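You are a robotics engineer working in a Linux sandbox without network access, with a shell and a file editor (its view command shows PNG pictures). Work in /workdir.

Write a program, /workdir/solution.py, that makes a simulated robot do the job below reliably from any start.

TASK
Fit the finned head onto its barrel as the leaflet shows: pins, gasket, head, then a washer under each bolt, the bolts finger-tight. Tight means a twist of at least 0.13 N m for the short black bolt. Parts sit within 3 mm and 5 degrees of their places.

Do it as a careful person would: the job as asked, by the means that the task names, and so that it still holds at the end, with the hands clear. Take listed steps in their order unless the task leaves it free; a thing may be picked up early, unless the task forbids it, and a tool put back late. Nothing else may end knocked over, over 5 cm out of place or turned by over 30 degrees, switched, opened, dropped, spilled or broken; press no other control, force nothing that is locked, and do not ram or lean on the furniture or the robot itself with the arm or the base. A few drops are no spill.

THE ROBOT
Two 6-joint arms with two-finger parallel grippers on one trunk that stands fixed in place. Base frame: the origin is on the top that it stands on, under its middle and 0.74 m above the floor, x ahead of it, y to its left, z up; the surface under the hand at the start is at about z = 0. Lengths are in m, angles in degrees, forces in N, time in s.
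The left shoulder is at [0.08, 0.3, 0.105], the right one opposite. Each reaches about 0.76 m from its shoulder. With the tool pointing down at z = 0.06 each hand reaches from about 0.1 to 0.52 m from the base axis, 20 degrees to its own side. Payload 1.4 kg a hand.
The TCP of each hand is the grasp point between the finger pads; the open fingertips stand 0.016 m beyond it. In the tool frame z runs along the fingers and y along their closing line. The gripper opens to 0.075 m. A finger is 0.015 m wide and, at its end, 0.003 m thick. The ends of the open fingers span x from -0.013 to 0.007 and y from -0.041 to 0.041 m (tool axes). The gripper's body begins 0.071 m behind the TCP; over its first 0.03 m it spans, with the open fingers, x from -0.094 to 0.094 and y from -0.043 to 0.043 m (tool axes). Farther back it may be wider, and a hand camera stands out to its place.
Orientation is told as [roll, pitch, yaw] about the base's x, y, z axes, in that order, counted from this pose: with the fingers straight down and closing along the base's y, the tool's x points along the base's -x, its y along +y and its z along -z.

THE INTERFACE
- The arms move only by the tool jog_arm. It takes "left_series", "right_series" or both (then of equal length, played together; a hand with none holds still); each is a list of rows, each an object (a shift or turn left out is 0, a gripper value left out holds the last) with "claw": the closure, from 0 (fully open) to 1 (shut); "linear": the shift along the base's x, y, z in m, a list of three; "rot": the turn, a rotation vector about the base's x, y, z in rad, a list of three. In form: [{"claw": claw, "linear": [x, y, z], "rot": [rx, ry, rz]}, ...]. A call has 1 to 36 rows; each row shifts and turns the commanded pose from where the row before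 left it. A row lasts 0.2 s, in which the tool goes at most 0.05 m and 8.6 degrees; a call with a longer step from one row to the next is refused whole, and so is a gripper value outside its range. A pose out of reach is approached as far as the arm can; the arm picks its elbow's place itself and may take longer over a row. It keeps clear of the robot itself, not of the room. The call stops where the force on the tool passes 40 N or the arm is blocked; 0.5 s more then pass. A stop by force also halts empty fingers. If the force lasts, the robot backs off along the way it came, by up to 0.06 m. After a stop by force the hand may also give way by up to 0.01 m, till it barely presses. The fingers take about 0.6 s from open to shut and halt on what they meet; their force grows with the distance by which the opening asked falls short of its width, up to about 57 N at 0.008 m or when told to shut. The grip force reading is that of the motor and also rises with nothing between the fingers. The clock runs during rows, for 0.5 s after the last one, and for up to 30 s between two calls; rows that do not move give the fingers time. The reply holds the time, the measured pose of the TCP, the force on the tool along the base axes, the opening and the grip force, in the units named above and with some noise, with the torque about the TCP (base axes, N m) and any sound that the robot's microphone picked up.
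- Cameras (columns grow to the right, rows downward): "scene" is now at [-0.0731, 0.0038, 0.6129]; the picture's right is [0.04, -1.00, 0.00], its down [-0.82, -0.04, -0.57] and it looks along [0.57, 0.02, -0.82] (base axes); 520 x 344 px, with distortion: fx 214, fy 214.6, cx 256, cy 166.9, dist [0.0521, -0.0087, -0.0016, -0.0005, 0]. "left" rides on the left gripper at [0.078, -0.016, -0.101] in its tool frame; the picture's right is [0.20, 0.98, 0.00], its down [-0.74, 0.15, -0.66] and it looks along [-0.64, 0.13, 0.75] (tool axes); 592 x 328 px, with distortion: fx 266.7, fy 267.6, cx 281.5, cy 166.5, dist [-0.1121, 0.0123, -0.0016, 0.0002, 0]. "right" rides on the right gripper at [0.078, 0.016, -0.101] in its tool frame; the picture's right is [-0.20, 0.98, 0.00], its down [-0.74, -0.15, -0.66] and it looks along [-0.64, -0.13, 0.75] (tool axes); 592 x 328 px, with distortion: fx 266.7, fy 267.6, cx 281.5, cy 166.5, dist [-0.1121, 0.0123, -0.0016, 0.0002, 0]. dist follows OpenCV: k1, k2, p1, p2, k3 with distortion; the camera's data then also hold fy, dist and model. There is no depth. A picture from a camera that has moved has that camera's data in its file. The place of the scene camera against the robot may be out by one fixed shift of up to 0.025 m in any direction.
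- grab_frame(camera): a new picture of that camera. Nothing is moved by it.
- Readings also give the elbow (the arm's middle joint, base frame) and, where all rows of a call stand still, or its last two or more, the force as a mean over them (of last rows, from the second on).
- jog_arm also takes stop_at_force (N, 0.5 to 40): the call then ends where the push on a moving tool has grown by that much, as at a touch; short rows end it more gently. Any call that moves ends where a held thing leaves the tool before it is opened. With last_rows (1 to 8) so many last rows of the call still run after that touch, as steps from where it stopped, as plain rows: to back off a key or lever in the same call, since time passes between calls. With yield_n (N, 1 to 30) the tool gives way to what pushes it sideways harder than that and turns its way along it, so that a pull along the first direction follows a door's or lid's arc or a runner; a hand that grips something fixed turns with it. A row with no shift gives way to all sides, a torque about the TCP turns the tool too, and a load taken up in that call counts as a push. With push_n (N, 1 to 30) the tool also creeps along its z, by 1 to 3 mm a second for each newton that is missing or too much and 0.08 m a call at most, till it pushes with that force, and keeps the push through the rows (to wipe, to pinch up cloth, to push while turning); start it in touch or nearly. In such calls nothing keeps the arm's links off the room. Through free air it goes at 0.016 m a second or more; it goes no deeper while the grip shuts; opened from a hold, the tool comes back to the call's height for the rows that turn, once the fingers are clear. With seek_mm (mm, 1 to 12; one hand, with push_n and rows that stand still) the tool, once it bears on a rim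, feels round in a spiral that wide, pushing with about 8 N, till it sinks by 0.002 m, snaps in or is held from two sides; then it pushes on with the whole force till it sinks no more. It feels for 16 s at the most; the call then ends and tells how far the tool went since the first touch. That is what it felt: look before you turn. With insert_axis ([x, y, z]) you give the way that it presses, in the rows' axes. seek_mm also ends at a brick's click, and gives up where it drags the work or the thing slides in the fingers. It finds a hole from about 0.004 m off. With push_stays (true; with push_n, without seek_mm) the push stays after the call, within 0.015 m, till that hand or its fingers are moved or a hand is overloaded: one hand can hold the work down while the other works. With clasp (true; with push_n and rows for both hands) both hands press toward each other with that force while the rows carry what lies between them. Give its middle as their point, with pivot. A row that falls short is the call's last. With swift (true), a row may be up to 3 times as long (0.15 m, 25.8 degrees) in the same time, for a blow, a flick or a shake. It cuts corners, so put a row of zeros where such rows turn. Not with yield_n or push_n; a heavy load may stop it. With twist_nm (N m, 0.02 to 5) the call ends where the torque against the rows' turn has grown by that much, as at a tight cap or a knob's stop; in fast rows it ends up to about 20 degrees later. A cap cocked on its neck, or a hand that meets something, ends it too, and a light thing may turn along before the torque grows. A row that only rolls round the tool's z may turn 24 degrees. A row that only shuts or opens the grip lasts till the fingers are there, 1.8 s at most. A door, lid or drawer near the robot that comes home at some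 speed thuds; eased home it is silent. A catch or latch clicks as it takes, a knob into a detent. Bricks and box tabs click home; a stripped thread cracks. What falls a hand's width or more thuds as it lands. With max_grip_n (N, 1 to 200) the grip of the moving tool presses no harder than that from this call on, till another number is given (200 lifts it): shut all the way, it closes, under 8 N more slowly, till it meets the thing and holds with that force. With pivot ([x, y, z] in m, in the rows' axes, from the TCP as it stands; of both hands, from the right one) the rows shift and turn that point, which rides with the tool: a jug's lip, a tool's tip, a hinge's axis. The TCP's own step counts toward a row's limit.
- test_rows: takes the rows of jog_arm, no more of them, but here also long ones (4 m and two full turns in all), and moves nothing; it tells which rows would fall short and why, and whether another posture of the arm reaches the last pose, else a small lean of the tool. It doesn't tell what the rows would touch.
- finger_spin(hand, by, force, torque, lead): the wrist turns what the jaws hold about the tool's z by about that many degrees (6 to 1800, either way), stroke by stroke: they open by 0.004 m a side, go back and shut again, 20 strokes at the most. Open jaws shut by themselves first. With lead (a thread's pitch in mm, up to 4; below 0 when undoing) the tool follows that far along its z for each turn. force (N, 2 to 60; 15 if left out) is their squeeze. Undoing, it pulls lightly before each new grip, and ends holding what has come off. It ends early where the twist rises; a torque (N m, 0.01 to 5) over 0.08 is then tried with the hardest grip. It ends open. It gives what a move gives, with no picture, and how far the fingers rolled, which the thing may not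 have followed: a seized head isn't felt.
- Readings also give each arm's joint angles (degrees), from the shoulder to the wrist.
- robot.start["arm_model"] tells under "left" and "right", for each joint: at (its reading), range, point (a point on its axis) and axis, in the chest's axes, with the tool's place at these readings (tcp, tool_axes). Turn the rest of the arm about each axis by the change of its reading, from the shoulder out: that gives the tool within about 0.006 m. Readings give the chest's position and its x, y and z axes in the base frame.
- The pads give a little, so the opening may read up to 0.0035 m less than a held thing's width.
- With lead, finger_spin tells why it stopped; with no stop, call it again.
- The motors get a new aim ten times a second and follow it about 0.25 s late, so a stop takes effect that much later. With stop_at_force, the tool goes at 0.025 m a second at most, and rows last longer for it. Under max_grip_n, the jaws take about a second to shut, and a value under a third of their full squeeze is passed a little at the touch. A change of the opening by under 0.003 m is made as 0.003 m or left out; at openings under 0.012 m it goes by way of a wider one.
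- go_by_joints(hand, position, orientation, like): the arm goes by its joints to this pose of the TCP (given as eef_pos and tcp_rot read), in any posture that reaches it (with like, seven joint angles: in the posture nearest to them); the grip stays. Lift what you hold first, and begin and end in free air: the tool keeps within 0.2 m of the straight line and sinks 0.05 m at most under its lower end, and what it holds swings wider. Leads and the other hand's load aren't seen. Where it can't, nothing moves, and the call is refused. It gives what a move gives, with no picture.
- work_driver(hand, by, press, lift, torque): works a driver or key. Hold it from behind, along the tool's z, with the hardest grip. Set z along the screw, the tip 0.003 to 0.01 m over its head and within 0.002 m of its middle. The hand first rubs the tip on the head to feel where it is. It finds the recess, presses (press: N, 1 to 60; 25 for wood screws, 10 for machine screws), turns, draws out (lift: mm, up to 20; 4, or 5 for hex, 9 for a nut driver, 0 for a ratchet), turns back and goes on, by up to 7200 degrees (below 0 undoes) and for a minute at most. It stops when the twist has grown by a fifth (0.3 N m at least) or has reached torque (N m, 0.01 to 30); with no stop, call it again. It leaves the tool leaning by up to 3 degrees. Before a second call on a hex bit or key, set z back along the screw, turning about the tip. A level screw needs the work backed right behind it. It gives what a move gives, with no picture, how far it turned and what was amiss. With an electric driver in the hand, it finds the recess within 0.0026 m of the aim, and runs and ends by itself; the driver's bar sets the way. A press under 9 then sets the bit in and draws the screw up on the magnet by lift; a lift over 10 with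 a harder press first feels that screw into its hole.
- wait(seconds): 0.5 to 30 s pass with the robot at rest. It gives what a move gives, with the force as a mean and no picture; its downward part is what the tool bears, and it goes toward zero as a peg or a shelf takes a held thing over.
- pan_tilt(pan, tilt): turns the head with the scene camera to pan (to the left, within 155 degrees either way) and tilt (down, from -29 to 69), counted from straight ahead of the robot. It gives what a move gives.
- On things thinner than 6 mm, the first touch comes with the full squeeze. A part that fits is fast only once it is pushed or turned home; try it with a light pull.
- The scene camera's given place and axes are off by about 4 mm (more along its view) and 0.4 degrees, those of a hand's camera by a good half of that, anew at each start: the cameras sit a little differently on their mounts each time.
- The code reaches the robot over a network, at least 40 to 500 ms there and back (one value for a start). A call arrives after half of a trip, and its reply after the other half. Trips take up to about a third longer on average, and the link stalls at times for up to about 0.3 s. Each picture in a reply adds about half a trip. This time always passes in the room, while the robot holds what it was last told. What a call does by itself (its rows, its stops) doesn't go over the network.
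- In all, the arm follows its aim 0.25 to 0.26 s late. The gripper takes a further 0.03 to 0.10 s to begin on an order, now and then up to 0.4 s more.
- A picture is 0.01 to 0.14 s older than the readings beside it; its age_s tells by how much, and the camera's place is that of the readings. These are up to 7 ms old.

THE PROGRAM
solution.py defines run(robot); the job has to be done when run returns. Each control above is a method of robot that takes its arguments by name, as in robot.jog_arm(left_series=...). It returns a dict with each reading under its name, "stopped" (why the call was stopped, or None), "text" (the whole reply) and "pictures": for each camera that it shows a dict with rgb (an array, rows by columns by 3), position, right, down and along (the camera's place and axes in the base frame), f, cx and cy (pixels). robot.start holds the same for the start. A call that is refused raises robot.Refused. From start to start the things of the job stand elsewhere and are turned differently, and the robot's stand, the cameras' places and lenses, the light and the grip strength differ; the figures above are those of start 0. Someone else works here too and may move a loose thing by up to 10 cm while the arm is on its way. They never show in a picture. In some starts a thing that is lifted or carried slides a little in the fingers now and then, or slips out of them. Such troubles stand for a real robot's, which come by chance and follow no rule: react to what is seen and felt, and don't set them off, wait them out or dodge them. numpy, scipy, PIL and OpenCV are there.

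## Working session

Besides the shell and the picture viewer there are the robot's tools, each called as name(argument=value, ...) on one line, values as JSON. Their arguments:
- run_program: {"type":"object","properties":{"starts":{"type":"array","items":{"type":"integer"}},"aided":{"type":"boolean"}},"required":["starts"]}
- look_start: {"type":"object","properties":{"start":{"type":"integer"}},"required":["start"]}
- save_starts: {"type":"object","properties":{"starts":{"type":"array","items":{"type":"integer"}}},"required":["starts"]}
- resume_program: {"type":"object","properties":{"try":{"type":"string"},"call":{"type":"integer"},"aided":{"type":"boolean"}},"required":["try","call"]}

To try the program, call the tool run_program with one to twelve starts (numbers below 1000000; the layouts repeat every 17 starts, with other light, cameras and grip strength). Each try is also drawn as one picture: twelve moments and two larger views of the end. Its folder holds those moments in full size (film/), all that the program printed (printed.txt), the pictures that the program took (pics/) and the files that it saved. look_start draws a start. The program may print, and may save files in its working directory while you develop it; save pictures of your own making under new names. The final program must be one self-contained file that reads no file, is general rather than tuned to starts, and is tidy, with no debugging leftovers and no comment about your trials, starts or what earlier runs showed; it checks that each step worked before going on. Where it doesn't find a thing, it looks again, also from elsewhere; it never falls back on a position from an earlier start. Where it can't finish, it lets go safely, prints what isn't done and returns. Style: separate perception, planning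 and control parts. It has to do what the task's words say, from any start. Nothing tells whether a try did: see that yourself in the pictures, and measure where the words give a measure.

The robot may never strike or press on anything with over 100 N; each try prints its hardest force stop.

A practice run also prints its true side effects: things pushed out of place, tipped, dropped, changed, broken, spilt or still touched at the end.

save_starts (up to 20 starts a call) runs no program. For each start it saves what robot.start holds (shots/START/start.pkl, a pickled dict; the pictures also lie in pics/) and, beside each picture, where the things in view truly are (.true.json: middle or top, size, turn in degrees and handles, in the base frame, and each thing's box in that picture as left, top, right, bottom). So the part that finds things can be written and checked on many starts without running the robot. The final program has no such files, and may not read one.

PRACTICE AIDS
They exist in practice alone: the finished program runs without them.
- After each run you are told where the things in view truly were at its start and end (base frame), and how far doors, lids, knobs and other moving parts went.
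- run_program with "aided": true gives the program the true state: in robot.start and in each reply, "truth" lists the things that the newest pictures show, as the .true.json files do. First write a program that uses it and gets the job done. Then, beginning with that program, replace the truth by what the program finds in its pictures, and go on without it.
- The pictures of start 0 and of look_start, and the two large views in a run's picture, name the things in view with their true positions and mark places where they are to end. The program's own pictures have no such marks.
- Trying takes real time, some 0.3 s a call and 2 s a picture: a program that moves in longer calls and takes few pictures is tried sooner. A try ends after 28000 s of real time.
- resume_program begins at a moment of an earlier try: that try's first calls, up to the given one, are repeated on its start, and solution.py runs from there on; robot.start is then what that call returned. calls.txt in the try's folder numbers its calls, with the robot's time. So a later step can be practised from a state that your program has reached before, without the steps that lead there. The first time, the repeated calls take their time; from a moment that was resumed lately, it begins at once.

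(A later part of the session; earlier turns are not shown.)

View /workdir/v/a.png

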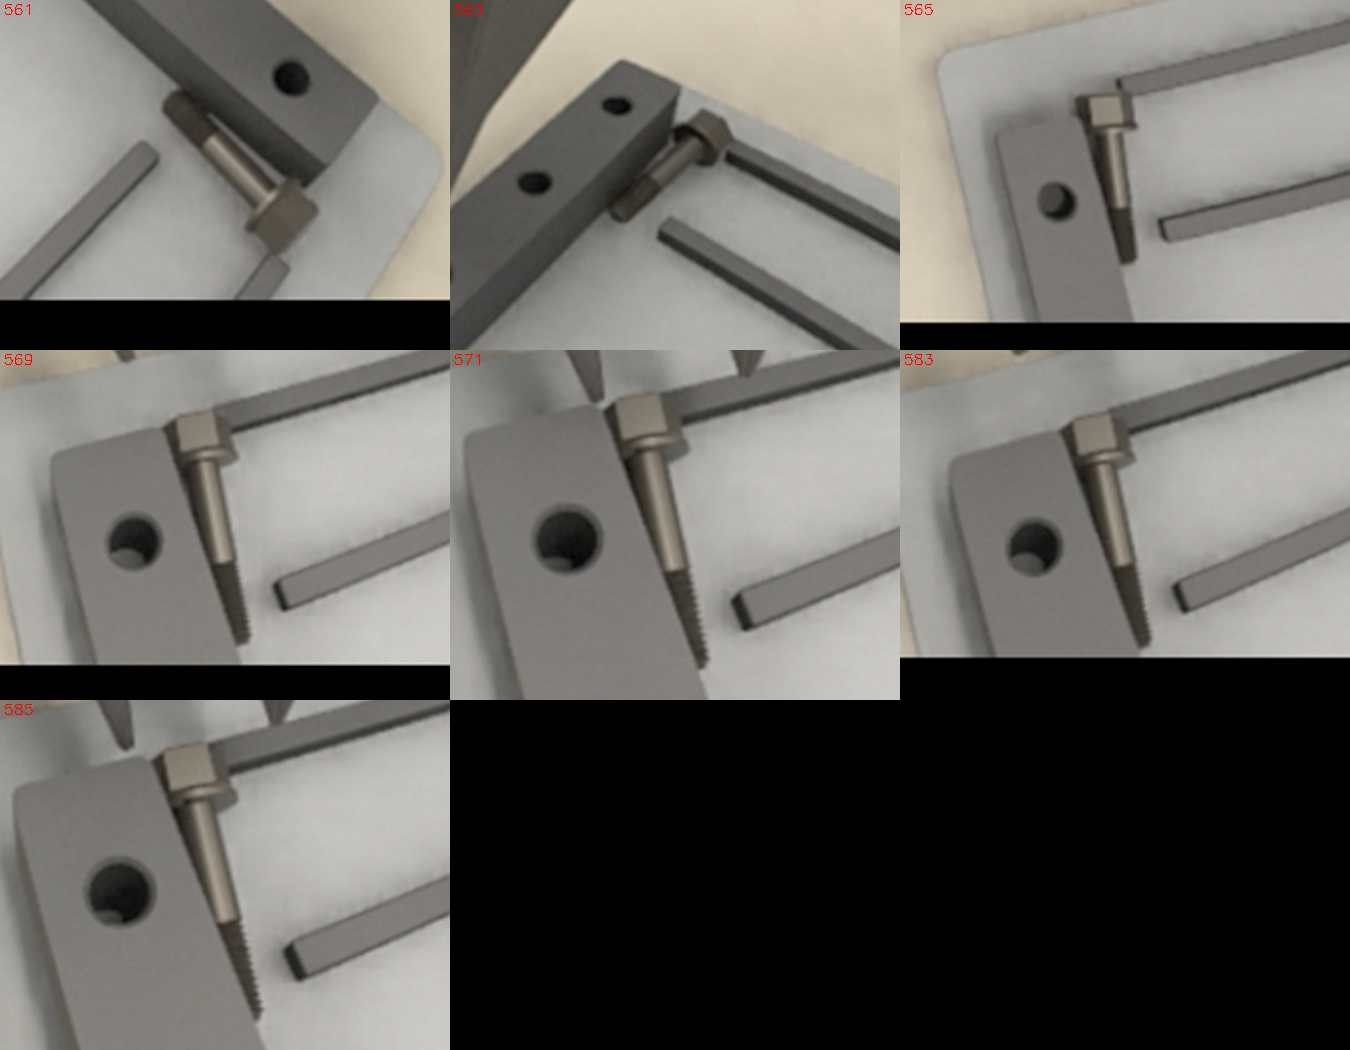

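```bash
cd /workdir/dev; cat p5.py; cat m/c_kin.py | sed -n 1,125p
```

```text
__name__='x'; exec(open('p4.py').read())
rng=np.random.default_rng(1)
for s in (6,3,14):
  j=mk(s); j.bench.things=[t for t in j.bench.things if t.name not in ('gasket','head','pin','washer')]; j.bench['barrel'].fitted=[Thing('head',SEATS['head'][0])]
  flat=[b for t in j.bench.all('gasket board','bolt board') for b in t.blocks()]; solids=j.bench.blocks()
  for name in ('bolt','washer','pin'):
    P=[GripPlanner(a,name,j.seat(name,0),j.obstacles(a,[],PARKED)) for a in j.arms]; bad=[]; n=0
    while n<40:
        c=j.bench[('barrel','bolt board','gasket board')[rng.integers(3)]].pose[:3,3]; spot=np.r_[c[:2]+rng.uniform(-.13,.13,2),0]
        low=[b for b in flat if b.corners()[:,2].max()<.01]
        pose=standing(low,spot[None])[0] if name=='washer' else lying(name,low,spot[None],rng.uniform(0,360,1))[0]
        pts=np.vstack([place(b.pose,np.vstack([ring(z,b.half[0]*.9,10) for z in np.linspace(-b.half[2],b.half[2],6)*.9])) for b in Thing(name,pose).blocks()])
        if min(b.distance(pts).min() for b in solids)<-.0003: continue
        n+=1
        if not any(p.taking(g,pose)[0]<20 for g in DETOUR_GRIPS[name] for p in P):
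            d=[(b.distance(pts).min(),t.name,i) for t in j.bench.things for i,b in enumerate(t.blocks()) if b.corners()[:,2].max()>.01]; d=min(d)
            bad.append('(%.0f,%.0f r%.0f) %s%d %.0f'%(*spot[:2]*1e3,min(norm(spot-a.kin.base) for a in j.arms)*1e3,d[1],d[2],d[0]*1e3))
    print(s,name,len(bad),'/',n,' | '.join(bad),flush=True)


# ---------------------------------------------------------------- kinematics

FINGERS_DOWN = turn(1, 180)
LOWER = np.array([-148, -88, 2, -88, 2, -118.0])
UPPER = np.array([173, 118, 175, 88, 178, 118.0])
UPPER_ARM, FOREARM, WRIST = (0, 0, 0.264), (-0.06, 0, 0.245), (0, 0, -0.0743)
HAND = (-0.044, 0, -0.1658)

# How the true arm differs from its readings: link, axis of the twist, mean, deviation.
# Link 6 is the mount of the hand's camera.
FLAWS = [(0, 0, 8, 14), (0, 1, 0, 5), (0, 2, -1.5, 3), (0, 3, 0, 0.2), (0, 4, -1.05, 0.4),
         (0, 5, 0, 1.0), (1, 4, 0.2, 0.5), (1, 5, -0.1, 0.4), (2, 2, 0, 0.5), (2, 3, 0.1, 0.2),
         (2, 4, 0.9, 1.2), (3, 4, 0, 1.8), (4, 3, 0, 1.5), (4, 4, 1.2, 2.0), (5, 4, 0, 0.15),
         (5, 5, 0, 2.3), (6, 0, 0, 1.8), (6, 1, 0, 1.5), (6, 2, 0, 3), (6, 3, 0, 0.15),
         (6, 4, 0, 0.15), (6, 5, 0, 0.15)]
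FLAW_LINK, FLAW_AXIS = np.array(FLAWS)[:, :2].astype(int).T
FLAW_MEAN, FLAW_SPREAD = np.array(FLAWS)[:, 2:].T * np.where(FLAW_AXIS < 3, MM, DEG)
BACKLASH = np.array([0.13, 0, 0, 0.03, 0.03, 0.05])


def tool_pose(point, heading, tilt):
    """Hand at a point, its fingers tilted from straight down towards a heading."""
    return upright(*point, heading) @ turn(1, -tilt) @ FINGERS_DOWN


class Kinematics:
    """One arm: where its joint readings say that the hand is, and where it truly is."""

    def __init__(self, side):
        self.sign = s = 1 if side == "left" else -1
        self.base = np.array([0.06, 0.3 * s, 0.0])
        axes = [[0.203 * s, -0.7384, -0.6431], [0.9792, 0.153 * s, 0.1333 * s], [0, -0.6568, 0.7541]]
        self.nominal_mount = frame(Rotation.from_matrix(axes).as_matrix(), (0.0781, -0.0162 * s, -0.1002))
        self.set_flaws(FLAW_MEAN)

    def set_flaws(self, flaws):
        self.flaws = flaws.copy()
        twists = np.zeros((7, 6))
        twists[FLAW_LINK, FLAW_AXIS] = flaws
        self.bends = [twist(v) for v in twists]
        self.mount = self.nominal_mount @ self.bends[6]

    def links(self, q, bends=(np.eye(4),) * 6):
        """Frames at the six joints, and last the hand's."""
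        s = self.sign
        steps = (turn(2, -s * q[0]) @ shift(0.02, 0, 0.105), turn(1, q[1]) @ shift(*UPPER_ARM),
                 turn(1, q[2]) @ shift(*FOREARM), turn(1, q[3] - 180) @ shift(*WRIST),
                 turn(0, s * (q[4] - 90)), turn(2, s * q[5]) @ shift(*HAND) @ FINGERS_DOWN)
        pose, frames = shift(*self.base), []
        for bend, step in zip(bends, steps):
            frames.append(pose @ bend)
            pose = frames[-1] @ step
        return frames + [pose]

    def nominal(self, q):
        return self.links(q)[-1]

    def axes(self, frames):
        s = self.sign
        return np.array([f[:3, k] * w for f, k, w in zip(frames, (2, 1, 1, 1, 0, 2), (-s, 1, 1, 1, s, s))])

    def slopes(self, q, at=(0, 0, 0)):
        """Shift of a point on the hand, and the hand's turn, for one degree at each joint."""
        frames = self.links(q)
        axes, origins = self.axes(frames), np.array([f[:3, 3] for f in frames[:6]])
        return np.c_[np.cross(axes, place(frames[-1], at) - origins), axes].T * DEG

    def levers(self, frames, point):
        """Lever of a weight at this point about each joint."""
        axes, reach = self.axes(frames), point - np.array([f[:3, 3] for f in frames[:6]])
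        return reach[:, 0] * axes[:, 1] - reach[:, 1] * axes[:, 0]

    def torques(self, q):
        """What the arm's own weight asks of each joint, in N m."""
        frames = self.links(q)
        joints = [f[:3, 3] for f in frames]
        weights = (((joints[1] + joints[2]) / 2, 11.8, 1), ((joints[2] + joints[3]) / 2, 9.8, 2),
                   (joints[4], 4.4, 3), (place(frames[-1], (-0.03, 0, -0.11)), 9.3, 5))
        return sum(weight * self.levers(frames, point) * (np.arange(6) <= last) for point, weight, last in weights)

    def sag(self, q):
        """How far the hand's weight turns each joint beyond its reading."""
        frames = self.links(q)
        lever = self.levers(frames, place(frames[-1], (-0.04, 0, -0.12)))
        return (np.array([0, 0.65, 0, 0.6, 0, 0]) * lever + np.array([0, 0, 0, 0.18, 0.2, 0]) * np.tanh(lever / 0.01)
                - np.array([0, 0, 0, 0, 0.13, 0]) * np.sin(2 * q * DEG))

    def true_links(self, q):
        return self.links(q + self.sag(q), self.bends)

    def true(self, q):
        return self.true_links(q)[-1]

    def solve_nominal(self, pose):
        s = self.sign
        rot = (pose @ FINGERS_DOWN)[:3, :3]
        wrist = pose[:3, 3] - rot @ HAND - self.base - 0.105 * Z
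        azimuth = np.arctan2(wrist[1], wrist[0]) / DEG
        local = turn(2, -azimuth)[:3, :3] @ rot
        roll = -np.arcsin(np.clip(local[1, 2], -1, 1)) / DEG
        pitch = np.arctan2(local[0, 2], local[2, 2])
        spin = np.arctan2(local[1, 0], local[1, 1]) / DEG
        r = np.hypot(wrist[0], wrist[1]) - 0.02 - WRIST[2] * np.sin(pitch)
        z = wrist[2] - WRIST[2] * np.cos(pitch)
        a, b = norm(UPPER_ARM), norm(FOREARM)
        cosine = (r * r + z * z - a * a - b * b) / (2 * a * b)
        if abs(cosine) > 0.97:
            return None
        bend = np.arccos(cosine)
        q2 = (np.arctan2(r, z) - np.arctan2(b * np.sin(bend), a + b * cosine)) / DEG
        q3 = (bend + np.arctan2(-FOREARM[0], FOREARM[2])) / DEG
        return np.array([-s * azimuth, q2, q3, pitch / DEG + 180 - q2 - q3, 90 + s * roll, s * spin])

    def solve(self, pose, margin=2.5, rounds=3):
        """Joint readings at which the hand truly has this pose, or None."""
        q = self.solve_nominal(pose)
        for _ in range(rounds):
            if q is None or (q < LOWER - 15).any() or (q > UPPER + 15).any():
                return None
            q = self.solve_nominal(self.nominal(q) @ inv(self.true(q)) @ pose)
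        if q is None or (q < LOWER + margin).any() or (q > UPPER - margin).any():
            return None
        return q
```

```bash
cd /workdir/dev; cat order.txt; wc -l m/*.py; cat m/g_arm.py
```

```text
a_geom c_kin d_vision b_parts e_find e_small e_held e_calib f_plan f_grip g_arm h_work i_job
   119 m/a_geom.py
   245 m/b_parts.py
   125 m/c_kin.py
   254 m/d_vision.py
   117 m/e_calib.py
    75 m/e_find.py
    86 m/e_held.py
   213 m/e_small.py
   205 m/f_grip.py
   178 m/f_plan.py
   241 m/g_arm.py
   323 m/h_work.py
   518 m/i_job.py
  2699 total


# ---------------------------------------------------------------- control: one arm

OPEN_WIDTH = 0.075
# By how many degrees a joint trails its aim: at no load, and for each N m of load.
FRICTION, FRICTION_PER_LOAD = np.array([0.33, 0.34, 0.3, 0.55, 0.53, 0.58]), np.array([0, 0.11, 0.1, 0.28, 0.5, 0])
DROOP = np.array([0, 0.15, 0.2, 0.07, 0, 0])
GIVE = np.array([0.72, 0.7, 0.76, 3.5, 6.0, 4.0])     # degrees for each N m
WEIGHTS = {"pin": 0.15, "gasket": 1.0, "head": 5.5, "washer": 0.1, "bolt": 0.35}
KICK_GAIN = np.array([0.6, 0.6, 0.63, 0.7, 0.62, 0.45])


class Arm:
    """Moves one arm, whose soft joints stick and lag, and takes its camera's pictures."""

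    def __init__(self, robot, side):
        self.robot, self.side = robot, side
        self.kin = Kinematics(side)
        self.reading, self.play = None, np.zeros(6)
        self.read(robot.start)
        self.aim, self.aim_known = self.reading.copy(), False
        self.extra_kick = np.zeros((2, 6))
        self.fix, self.lens = np.eye(4), None
        self.part, self.partner, self.is_shut = None, None, False

    def note(self, reply):
        """Takes in a reply for both arms, since one that rests may creep."""
        for arm in (self, self.partner):
            arm.read(reply)
        return reply

    def read(self, reply):
        """Takes this arm's readings; the rounded joint angles are sharpened by the hand's pose."""
        def value(name):
            return np.array(reply[f"{self.side}_{name}"], float)

        q = np.delete(value("joint angles"), 2)
        read = frame(Rotation.from_euler("xyz", value("tcp_rot"), degrees=True).as_matrix(), value("eef_pos"))
        weight = 1 / spread(0.05, 0.04)
        rows = np.vstack([self.kin.slopes(q) * weight[:, None], np.eye(6) / 0.04])
        misses = gap(self.kin.nominal(q), read @ FINGERS_DOWN) * weight
        q = q + np.linalg.lstsq(rows, np.r_[misses, np.zeros(6)], rcond=None)[0]
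        if self.reading is not None:
            self.play = np.clip(self.play - (q - self.reading), -BACKLASH, BACKLASH)
        self.reading, self.width, self.torque = q, float(value("gripper_width")), value("wrist_torque")
        self.force = value("wrist_force")  # DEV

    @property
    def q(self):
        return self.reading + self.play

    @property
    def pose(self):
        """The hand's pose, with what the last picture has shown to be amiss in this posture."""
        return self.fix @ self.kin.true(self.q)

    def solve(self, pose, margin=0.5):
        q = self.kin.solve(inv(self.fix) @ pose, margin)
        if q is None:
            raise Trouble("a pose is out of the arm's reach")
        return q

    def hulls(self):
        return [place(self.pose, hull) for hull in hand_hulls(self.width)]

    def picture(self, data=None):
        picture = Picture(data or self.robot.grab_frame(camera=self.side)["pictures"][self.side])
        picture.pose, picture.kin, picture.q = self.pose @ self.kin.mount, self.kin, self.q
        picture.hidden = picture.cover(self.hulls())
        self.lens = picture
        return picture

    # -- the joints' aim

    def load(self, q):
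        """The torques from the weight of the part in hand, whose pose counts from the hand's."""
        if self.part is None:
            return np.zeros(6)
        frames = self.kin.links(q)
        return WEIGHTS[self.part.name] * self.kin.levers(frames, place(frames[-1] @ self.part.pose, 0.018 * Z))

    def band(self, q):
        """How far each joint's aim must lead it before it moves."""
        return FRICTION + FRICTION_PER_LOAD * np.abs(self.kin.torques(q) + self.load(q))

    def holding(self, q):
        """The aim at which the joints rest at q with nothing to spare on either side."""
        return q - DROOP - GIVE * self.load(q) + (self.extra_kick[0] - self.extra_kick[1]) / 2

    def dragging(self, q, step):
        return self.holding(q) + self.band(q) * np.clip(step / 0.3, -1, 1)

    def lose_aims(self):
        """Notes that a stop has set the aims of both arms to where they stood."""
        for arm in (self, self.partner):
            arm.aim, arm.aim_known = arm.holding(arm.reading), False

    def regain_aim(self):
        """Sets the aim afresh after a call that has changed it in a way of its own."""
        if not self.aim_known:
            self.extra_kick[:] = 0
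            self.aim = np.clip(self.holding(self.reading), LOWER + 1, UPPER - 1)
            pose = self.kin.nominal(self.aim)
            angles = Rotation.from_matrix((pose @ FINGERS_DOWN)[:3, :3]).as_euler("xyz", degrees=True)
            self.note(self.robot.go_by_joints(hand=self.side, position=list(pose[:3, 3]), orientation=list(angles),
                                              like=list(np.insert(self.aim, 2, 0))))
            self.aim_known = True

    def rows_to(self, start, goal, speed):
        """Rows that carry the joints' aim evenly from start to goal."""
        count = 1
        while True:
            poses = [self.kin.nominal(start + (goal - start) * i / count) for i in range(count + 1)]
            steps = np.array([gap(a, b) for a, b in zip(poses, poses[1:])])
            excess = max(norm(steps[:, :3], axis=1).max() / 0.045, norm(steps[:, 3:], axis=1).max() / 0.14) / speed
            if excess <= 1:
                return [{"linear": list(s[:3]), "rot": list(s[3:])} for s in steps]
            count = max(count + 1, int(count * excess))

    def run(self, way, speed=1.0, width=None, **options):
        """Leads the joints' aim through waypoints; tells why the arm stopped short, if it did."""
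        way = [np.clip(q, LOWER + 0.3, UPPER - 0.3) for q in way]
        speeds = np.broadcast_to(speed, len(way))
        rows = [row for a, b, v in zip([self.aim] + way, way, speeds) for row in self.rows_to(a, b, v)]
        if width is not None:
            self.is_shut = width == 0
            rows[0]["claw"] = float(np.clip(1 - width / OPEN_WIDTH, 0, 1))
        self.aim = way[-1]
        for first in range(0, len(rows), 36):
            reply = self.note(self.robot.jog_arm(**{f"{self.side}_series": rows[first:first + 36]}, **options))
            if reply["stopped"] or "short by" in reply["text"]:
                self.lose_aims()
                return (reply["stopped"] or "fell short of its aim").split(";")[0]
        return None

    def run_through(self, way, speed=1.0, width=None, **options):
        reason = self.run(way, speed, width, **options)
        if reason:
            raise Trouble(f"the arm {reason}")

    # -- moves

    def travel(self, way, speed=0.8, width=None):
        """Goes through free air by joint waypoints."""
        self.regain_aim()
        self.extra_kick *= 0.5
        self.fix = np.eye(4)
        goal = way[-1]
        step = goal - ([self.reading] + way)[-2]
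        slowing = goal - step * min(1, 3 / max(np.abs(step).max(), 1e-6))
        aims = [self.holding(q) for corner in way[:-1] for q in (corner, corner)]
        aims += [self.dragging(slowing, step)] + [self.dragging(goal, step)] * 4 + [self.holding(goal)]
        self.run_through(aims, [speed] * (len(aims) - 5) + [0.2, 1, 1, 1, 1], width)

    def slide(self, goal, speed=0.2, **options):
        """Moves the hand straight to a pose."""
        self.regain_aim()
        start = self.pose
        step = gap(start, goal)
        way = [self.solve(shift(*step[:3] * share) @ turned_about(start, start[:3, 3], step[3:] * share))
               for share in (0.25, 0.5, 0.75, 1)]
        steps = np.diff([self.q] + way, axis=0) * len(way)
        aims = [self.dragging(q, step) for q, step in zip(way, steps)]
        aims = [self.dragging(self.reading, steps[0])] + aims + [aims[-1]] * 2 + [self.holding(way[-1])]
        self.run_through(aims, [1] + [speed] * len(way) + [1] * 3, **options)

    def rise(self, height):
        """Moves the hand straight up or down; at the edge of its reach, by the shoulder alone."""
        goal = shift(0, 0, height) @ self.pose
        if self.kin.solve(inv(self.fix) @ goal, 1) is None:
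            self.lower(-height, 0.2)
        else:
            self.slide(goal)

    def nudge(self, step):
        """Kicks the joints on by small angles, and learns how hard each has to be kicked."""
        start, sign, side = self.reading, np.sign(step), (step < 0).astype(int)
        beyond = np.minimum(np.abs(step) / KICK_GAIN, np.abs(step) + 0.4) + self.extra_kick.mean(0)
        rest = self.holding(start + step)
        kick = self.holding(start) + sign * (1.1 * self.band(start) + beyond)
        rest[0] += sign[0] * 0.8 * FRICTION[0]
        self.run_through([kick, kick, rest, rest])
        short = (step - (self.reading - start)) * sign
        stuck = (short > 0.75 * np.abs(step)) & (step != 0)
        lesson = np.clip(short, -0.8, 0.8) + 0.08 * stuck
        self.extra_kick[side, range(6)] += lesson
        self.extra_kick[1 - side, range(6)] -= np.where(np.abs(lesson) > 0.35, 0.5 * lesson, 0)

    def settle(self, goal, at=PINCH, slack=0.5, height_slack=1.5, twist_slack=2.0, rounds=10):
        """Brings a point on the hand within so many millimetres of where a pose would have it."""
        for _ in range(rounds):
            miss = np.r_[place(goal, at) - place(self.pose, at), gap(self.pose, goal)[3:]] / spread(1, 1)
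            if norm(miss[:2]) < slack and abs(miss[2]) < height_slack and abs(miss[5]) < twist_slack:
                return True
            slopes = self.kin.slopes(self.q, at) / spread(1, 1)[:, None]
            self.nudge(self.cheapest_step(slopes, miss, np.array([slack, slack, height_slack, 1.2, 1.2, twist_slack])))
        return False

    @staticmethod
    def cheapest_step(slopes, miss, slack):
        """The joint step that best cancels a miss, counting how unsurely each joint obeys."""
        scatter = np.array([0.13, 0.16, 0.25, 0.14, 0.09, 0.1])
        slopes, miss = slopes / slack[:, None], miss / slack
        best = np.inf, None
        for used in map(np.array, itertools.product((False, True), repeat=6)):
            if used.any():
                step = np.zeros(6)
                step[used] = np.linalg.lstsq(slopes[:, used], miss, rcond=None)[0]
                unsure = scatter * used * np.clip(0.4 + 2 * np.abs(step), 0, 1.2)
                cost = norm(slopes @ step - miss) ** 2 + norm(slopes * unsure) ** 2
                best = min(best, (cost, step), key=lambda b: b[0])
        return best[1]

    def lower(self, depth, speed=0.06):
        """Lowers the hand by its shoulder alone, so that it keeps its course; it gives way softly."""
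        self.regain_aim()
        step = np.array([0, -depth / self.kin.slopes(self.q, PINCH)[2, 1], 0, 0, 0, 0])
        aim = self.dragging(self.reading + step, step)
        self.run([self.dragging(self.reading, step), aim, aim, aim], [1, speed, 1, 1])

    def feel_for_hole(self):
        """Presses lightly down and feels round till the part in hand sinks."""
        self.note(self.robot.jog_arm(**{f"{self.side}_series": [{}] * 4}, push_n=4, seek_mm=3, insert_axis=[0, 0, -1]))
        self.lose_aims()

    def rest(self):
        """Stops pressing on whatever the hand touches."""
        self.regain_aim()
        self.run([self.holding(self.reading)] * 2)

    def grip(self, width, force=200):
        self.run([self.aim] * 4, width=width, max_grip_n=force)
        return self.width

    def sweep(self, way, width, force=200):
        """Opens or shuts the fingers, and then leads the joints briskly along a curved way."""
        self.regain_aim()
        steps = np.gradient(np.array(way), axis=0)
        aims = [self.dragging(q, step) for q, step in zip(way, steps)]
        self.run_through([self.aim] + aims + [aims[-1], self.holding(way[-1])], 2.2, width, max_grip_n=force, swift=True)
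```

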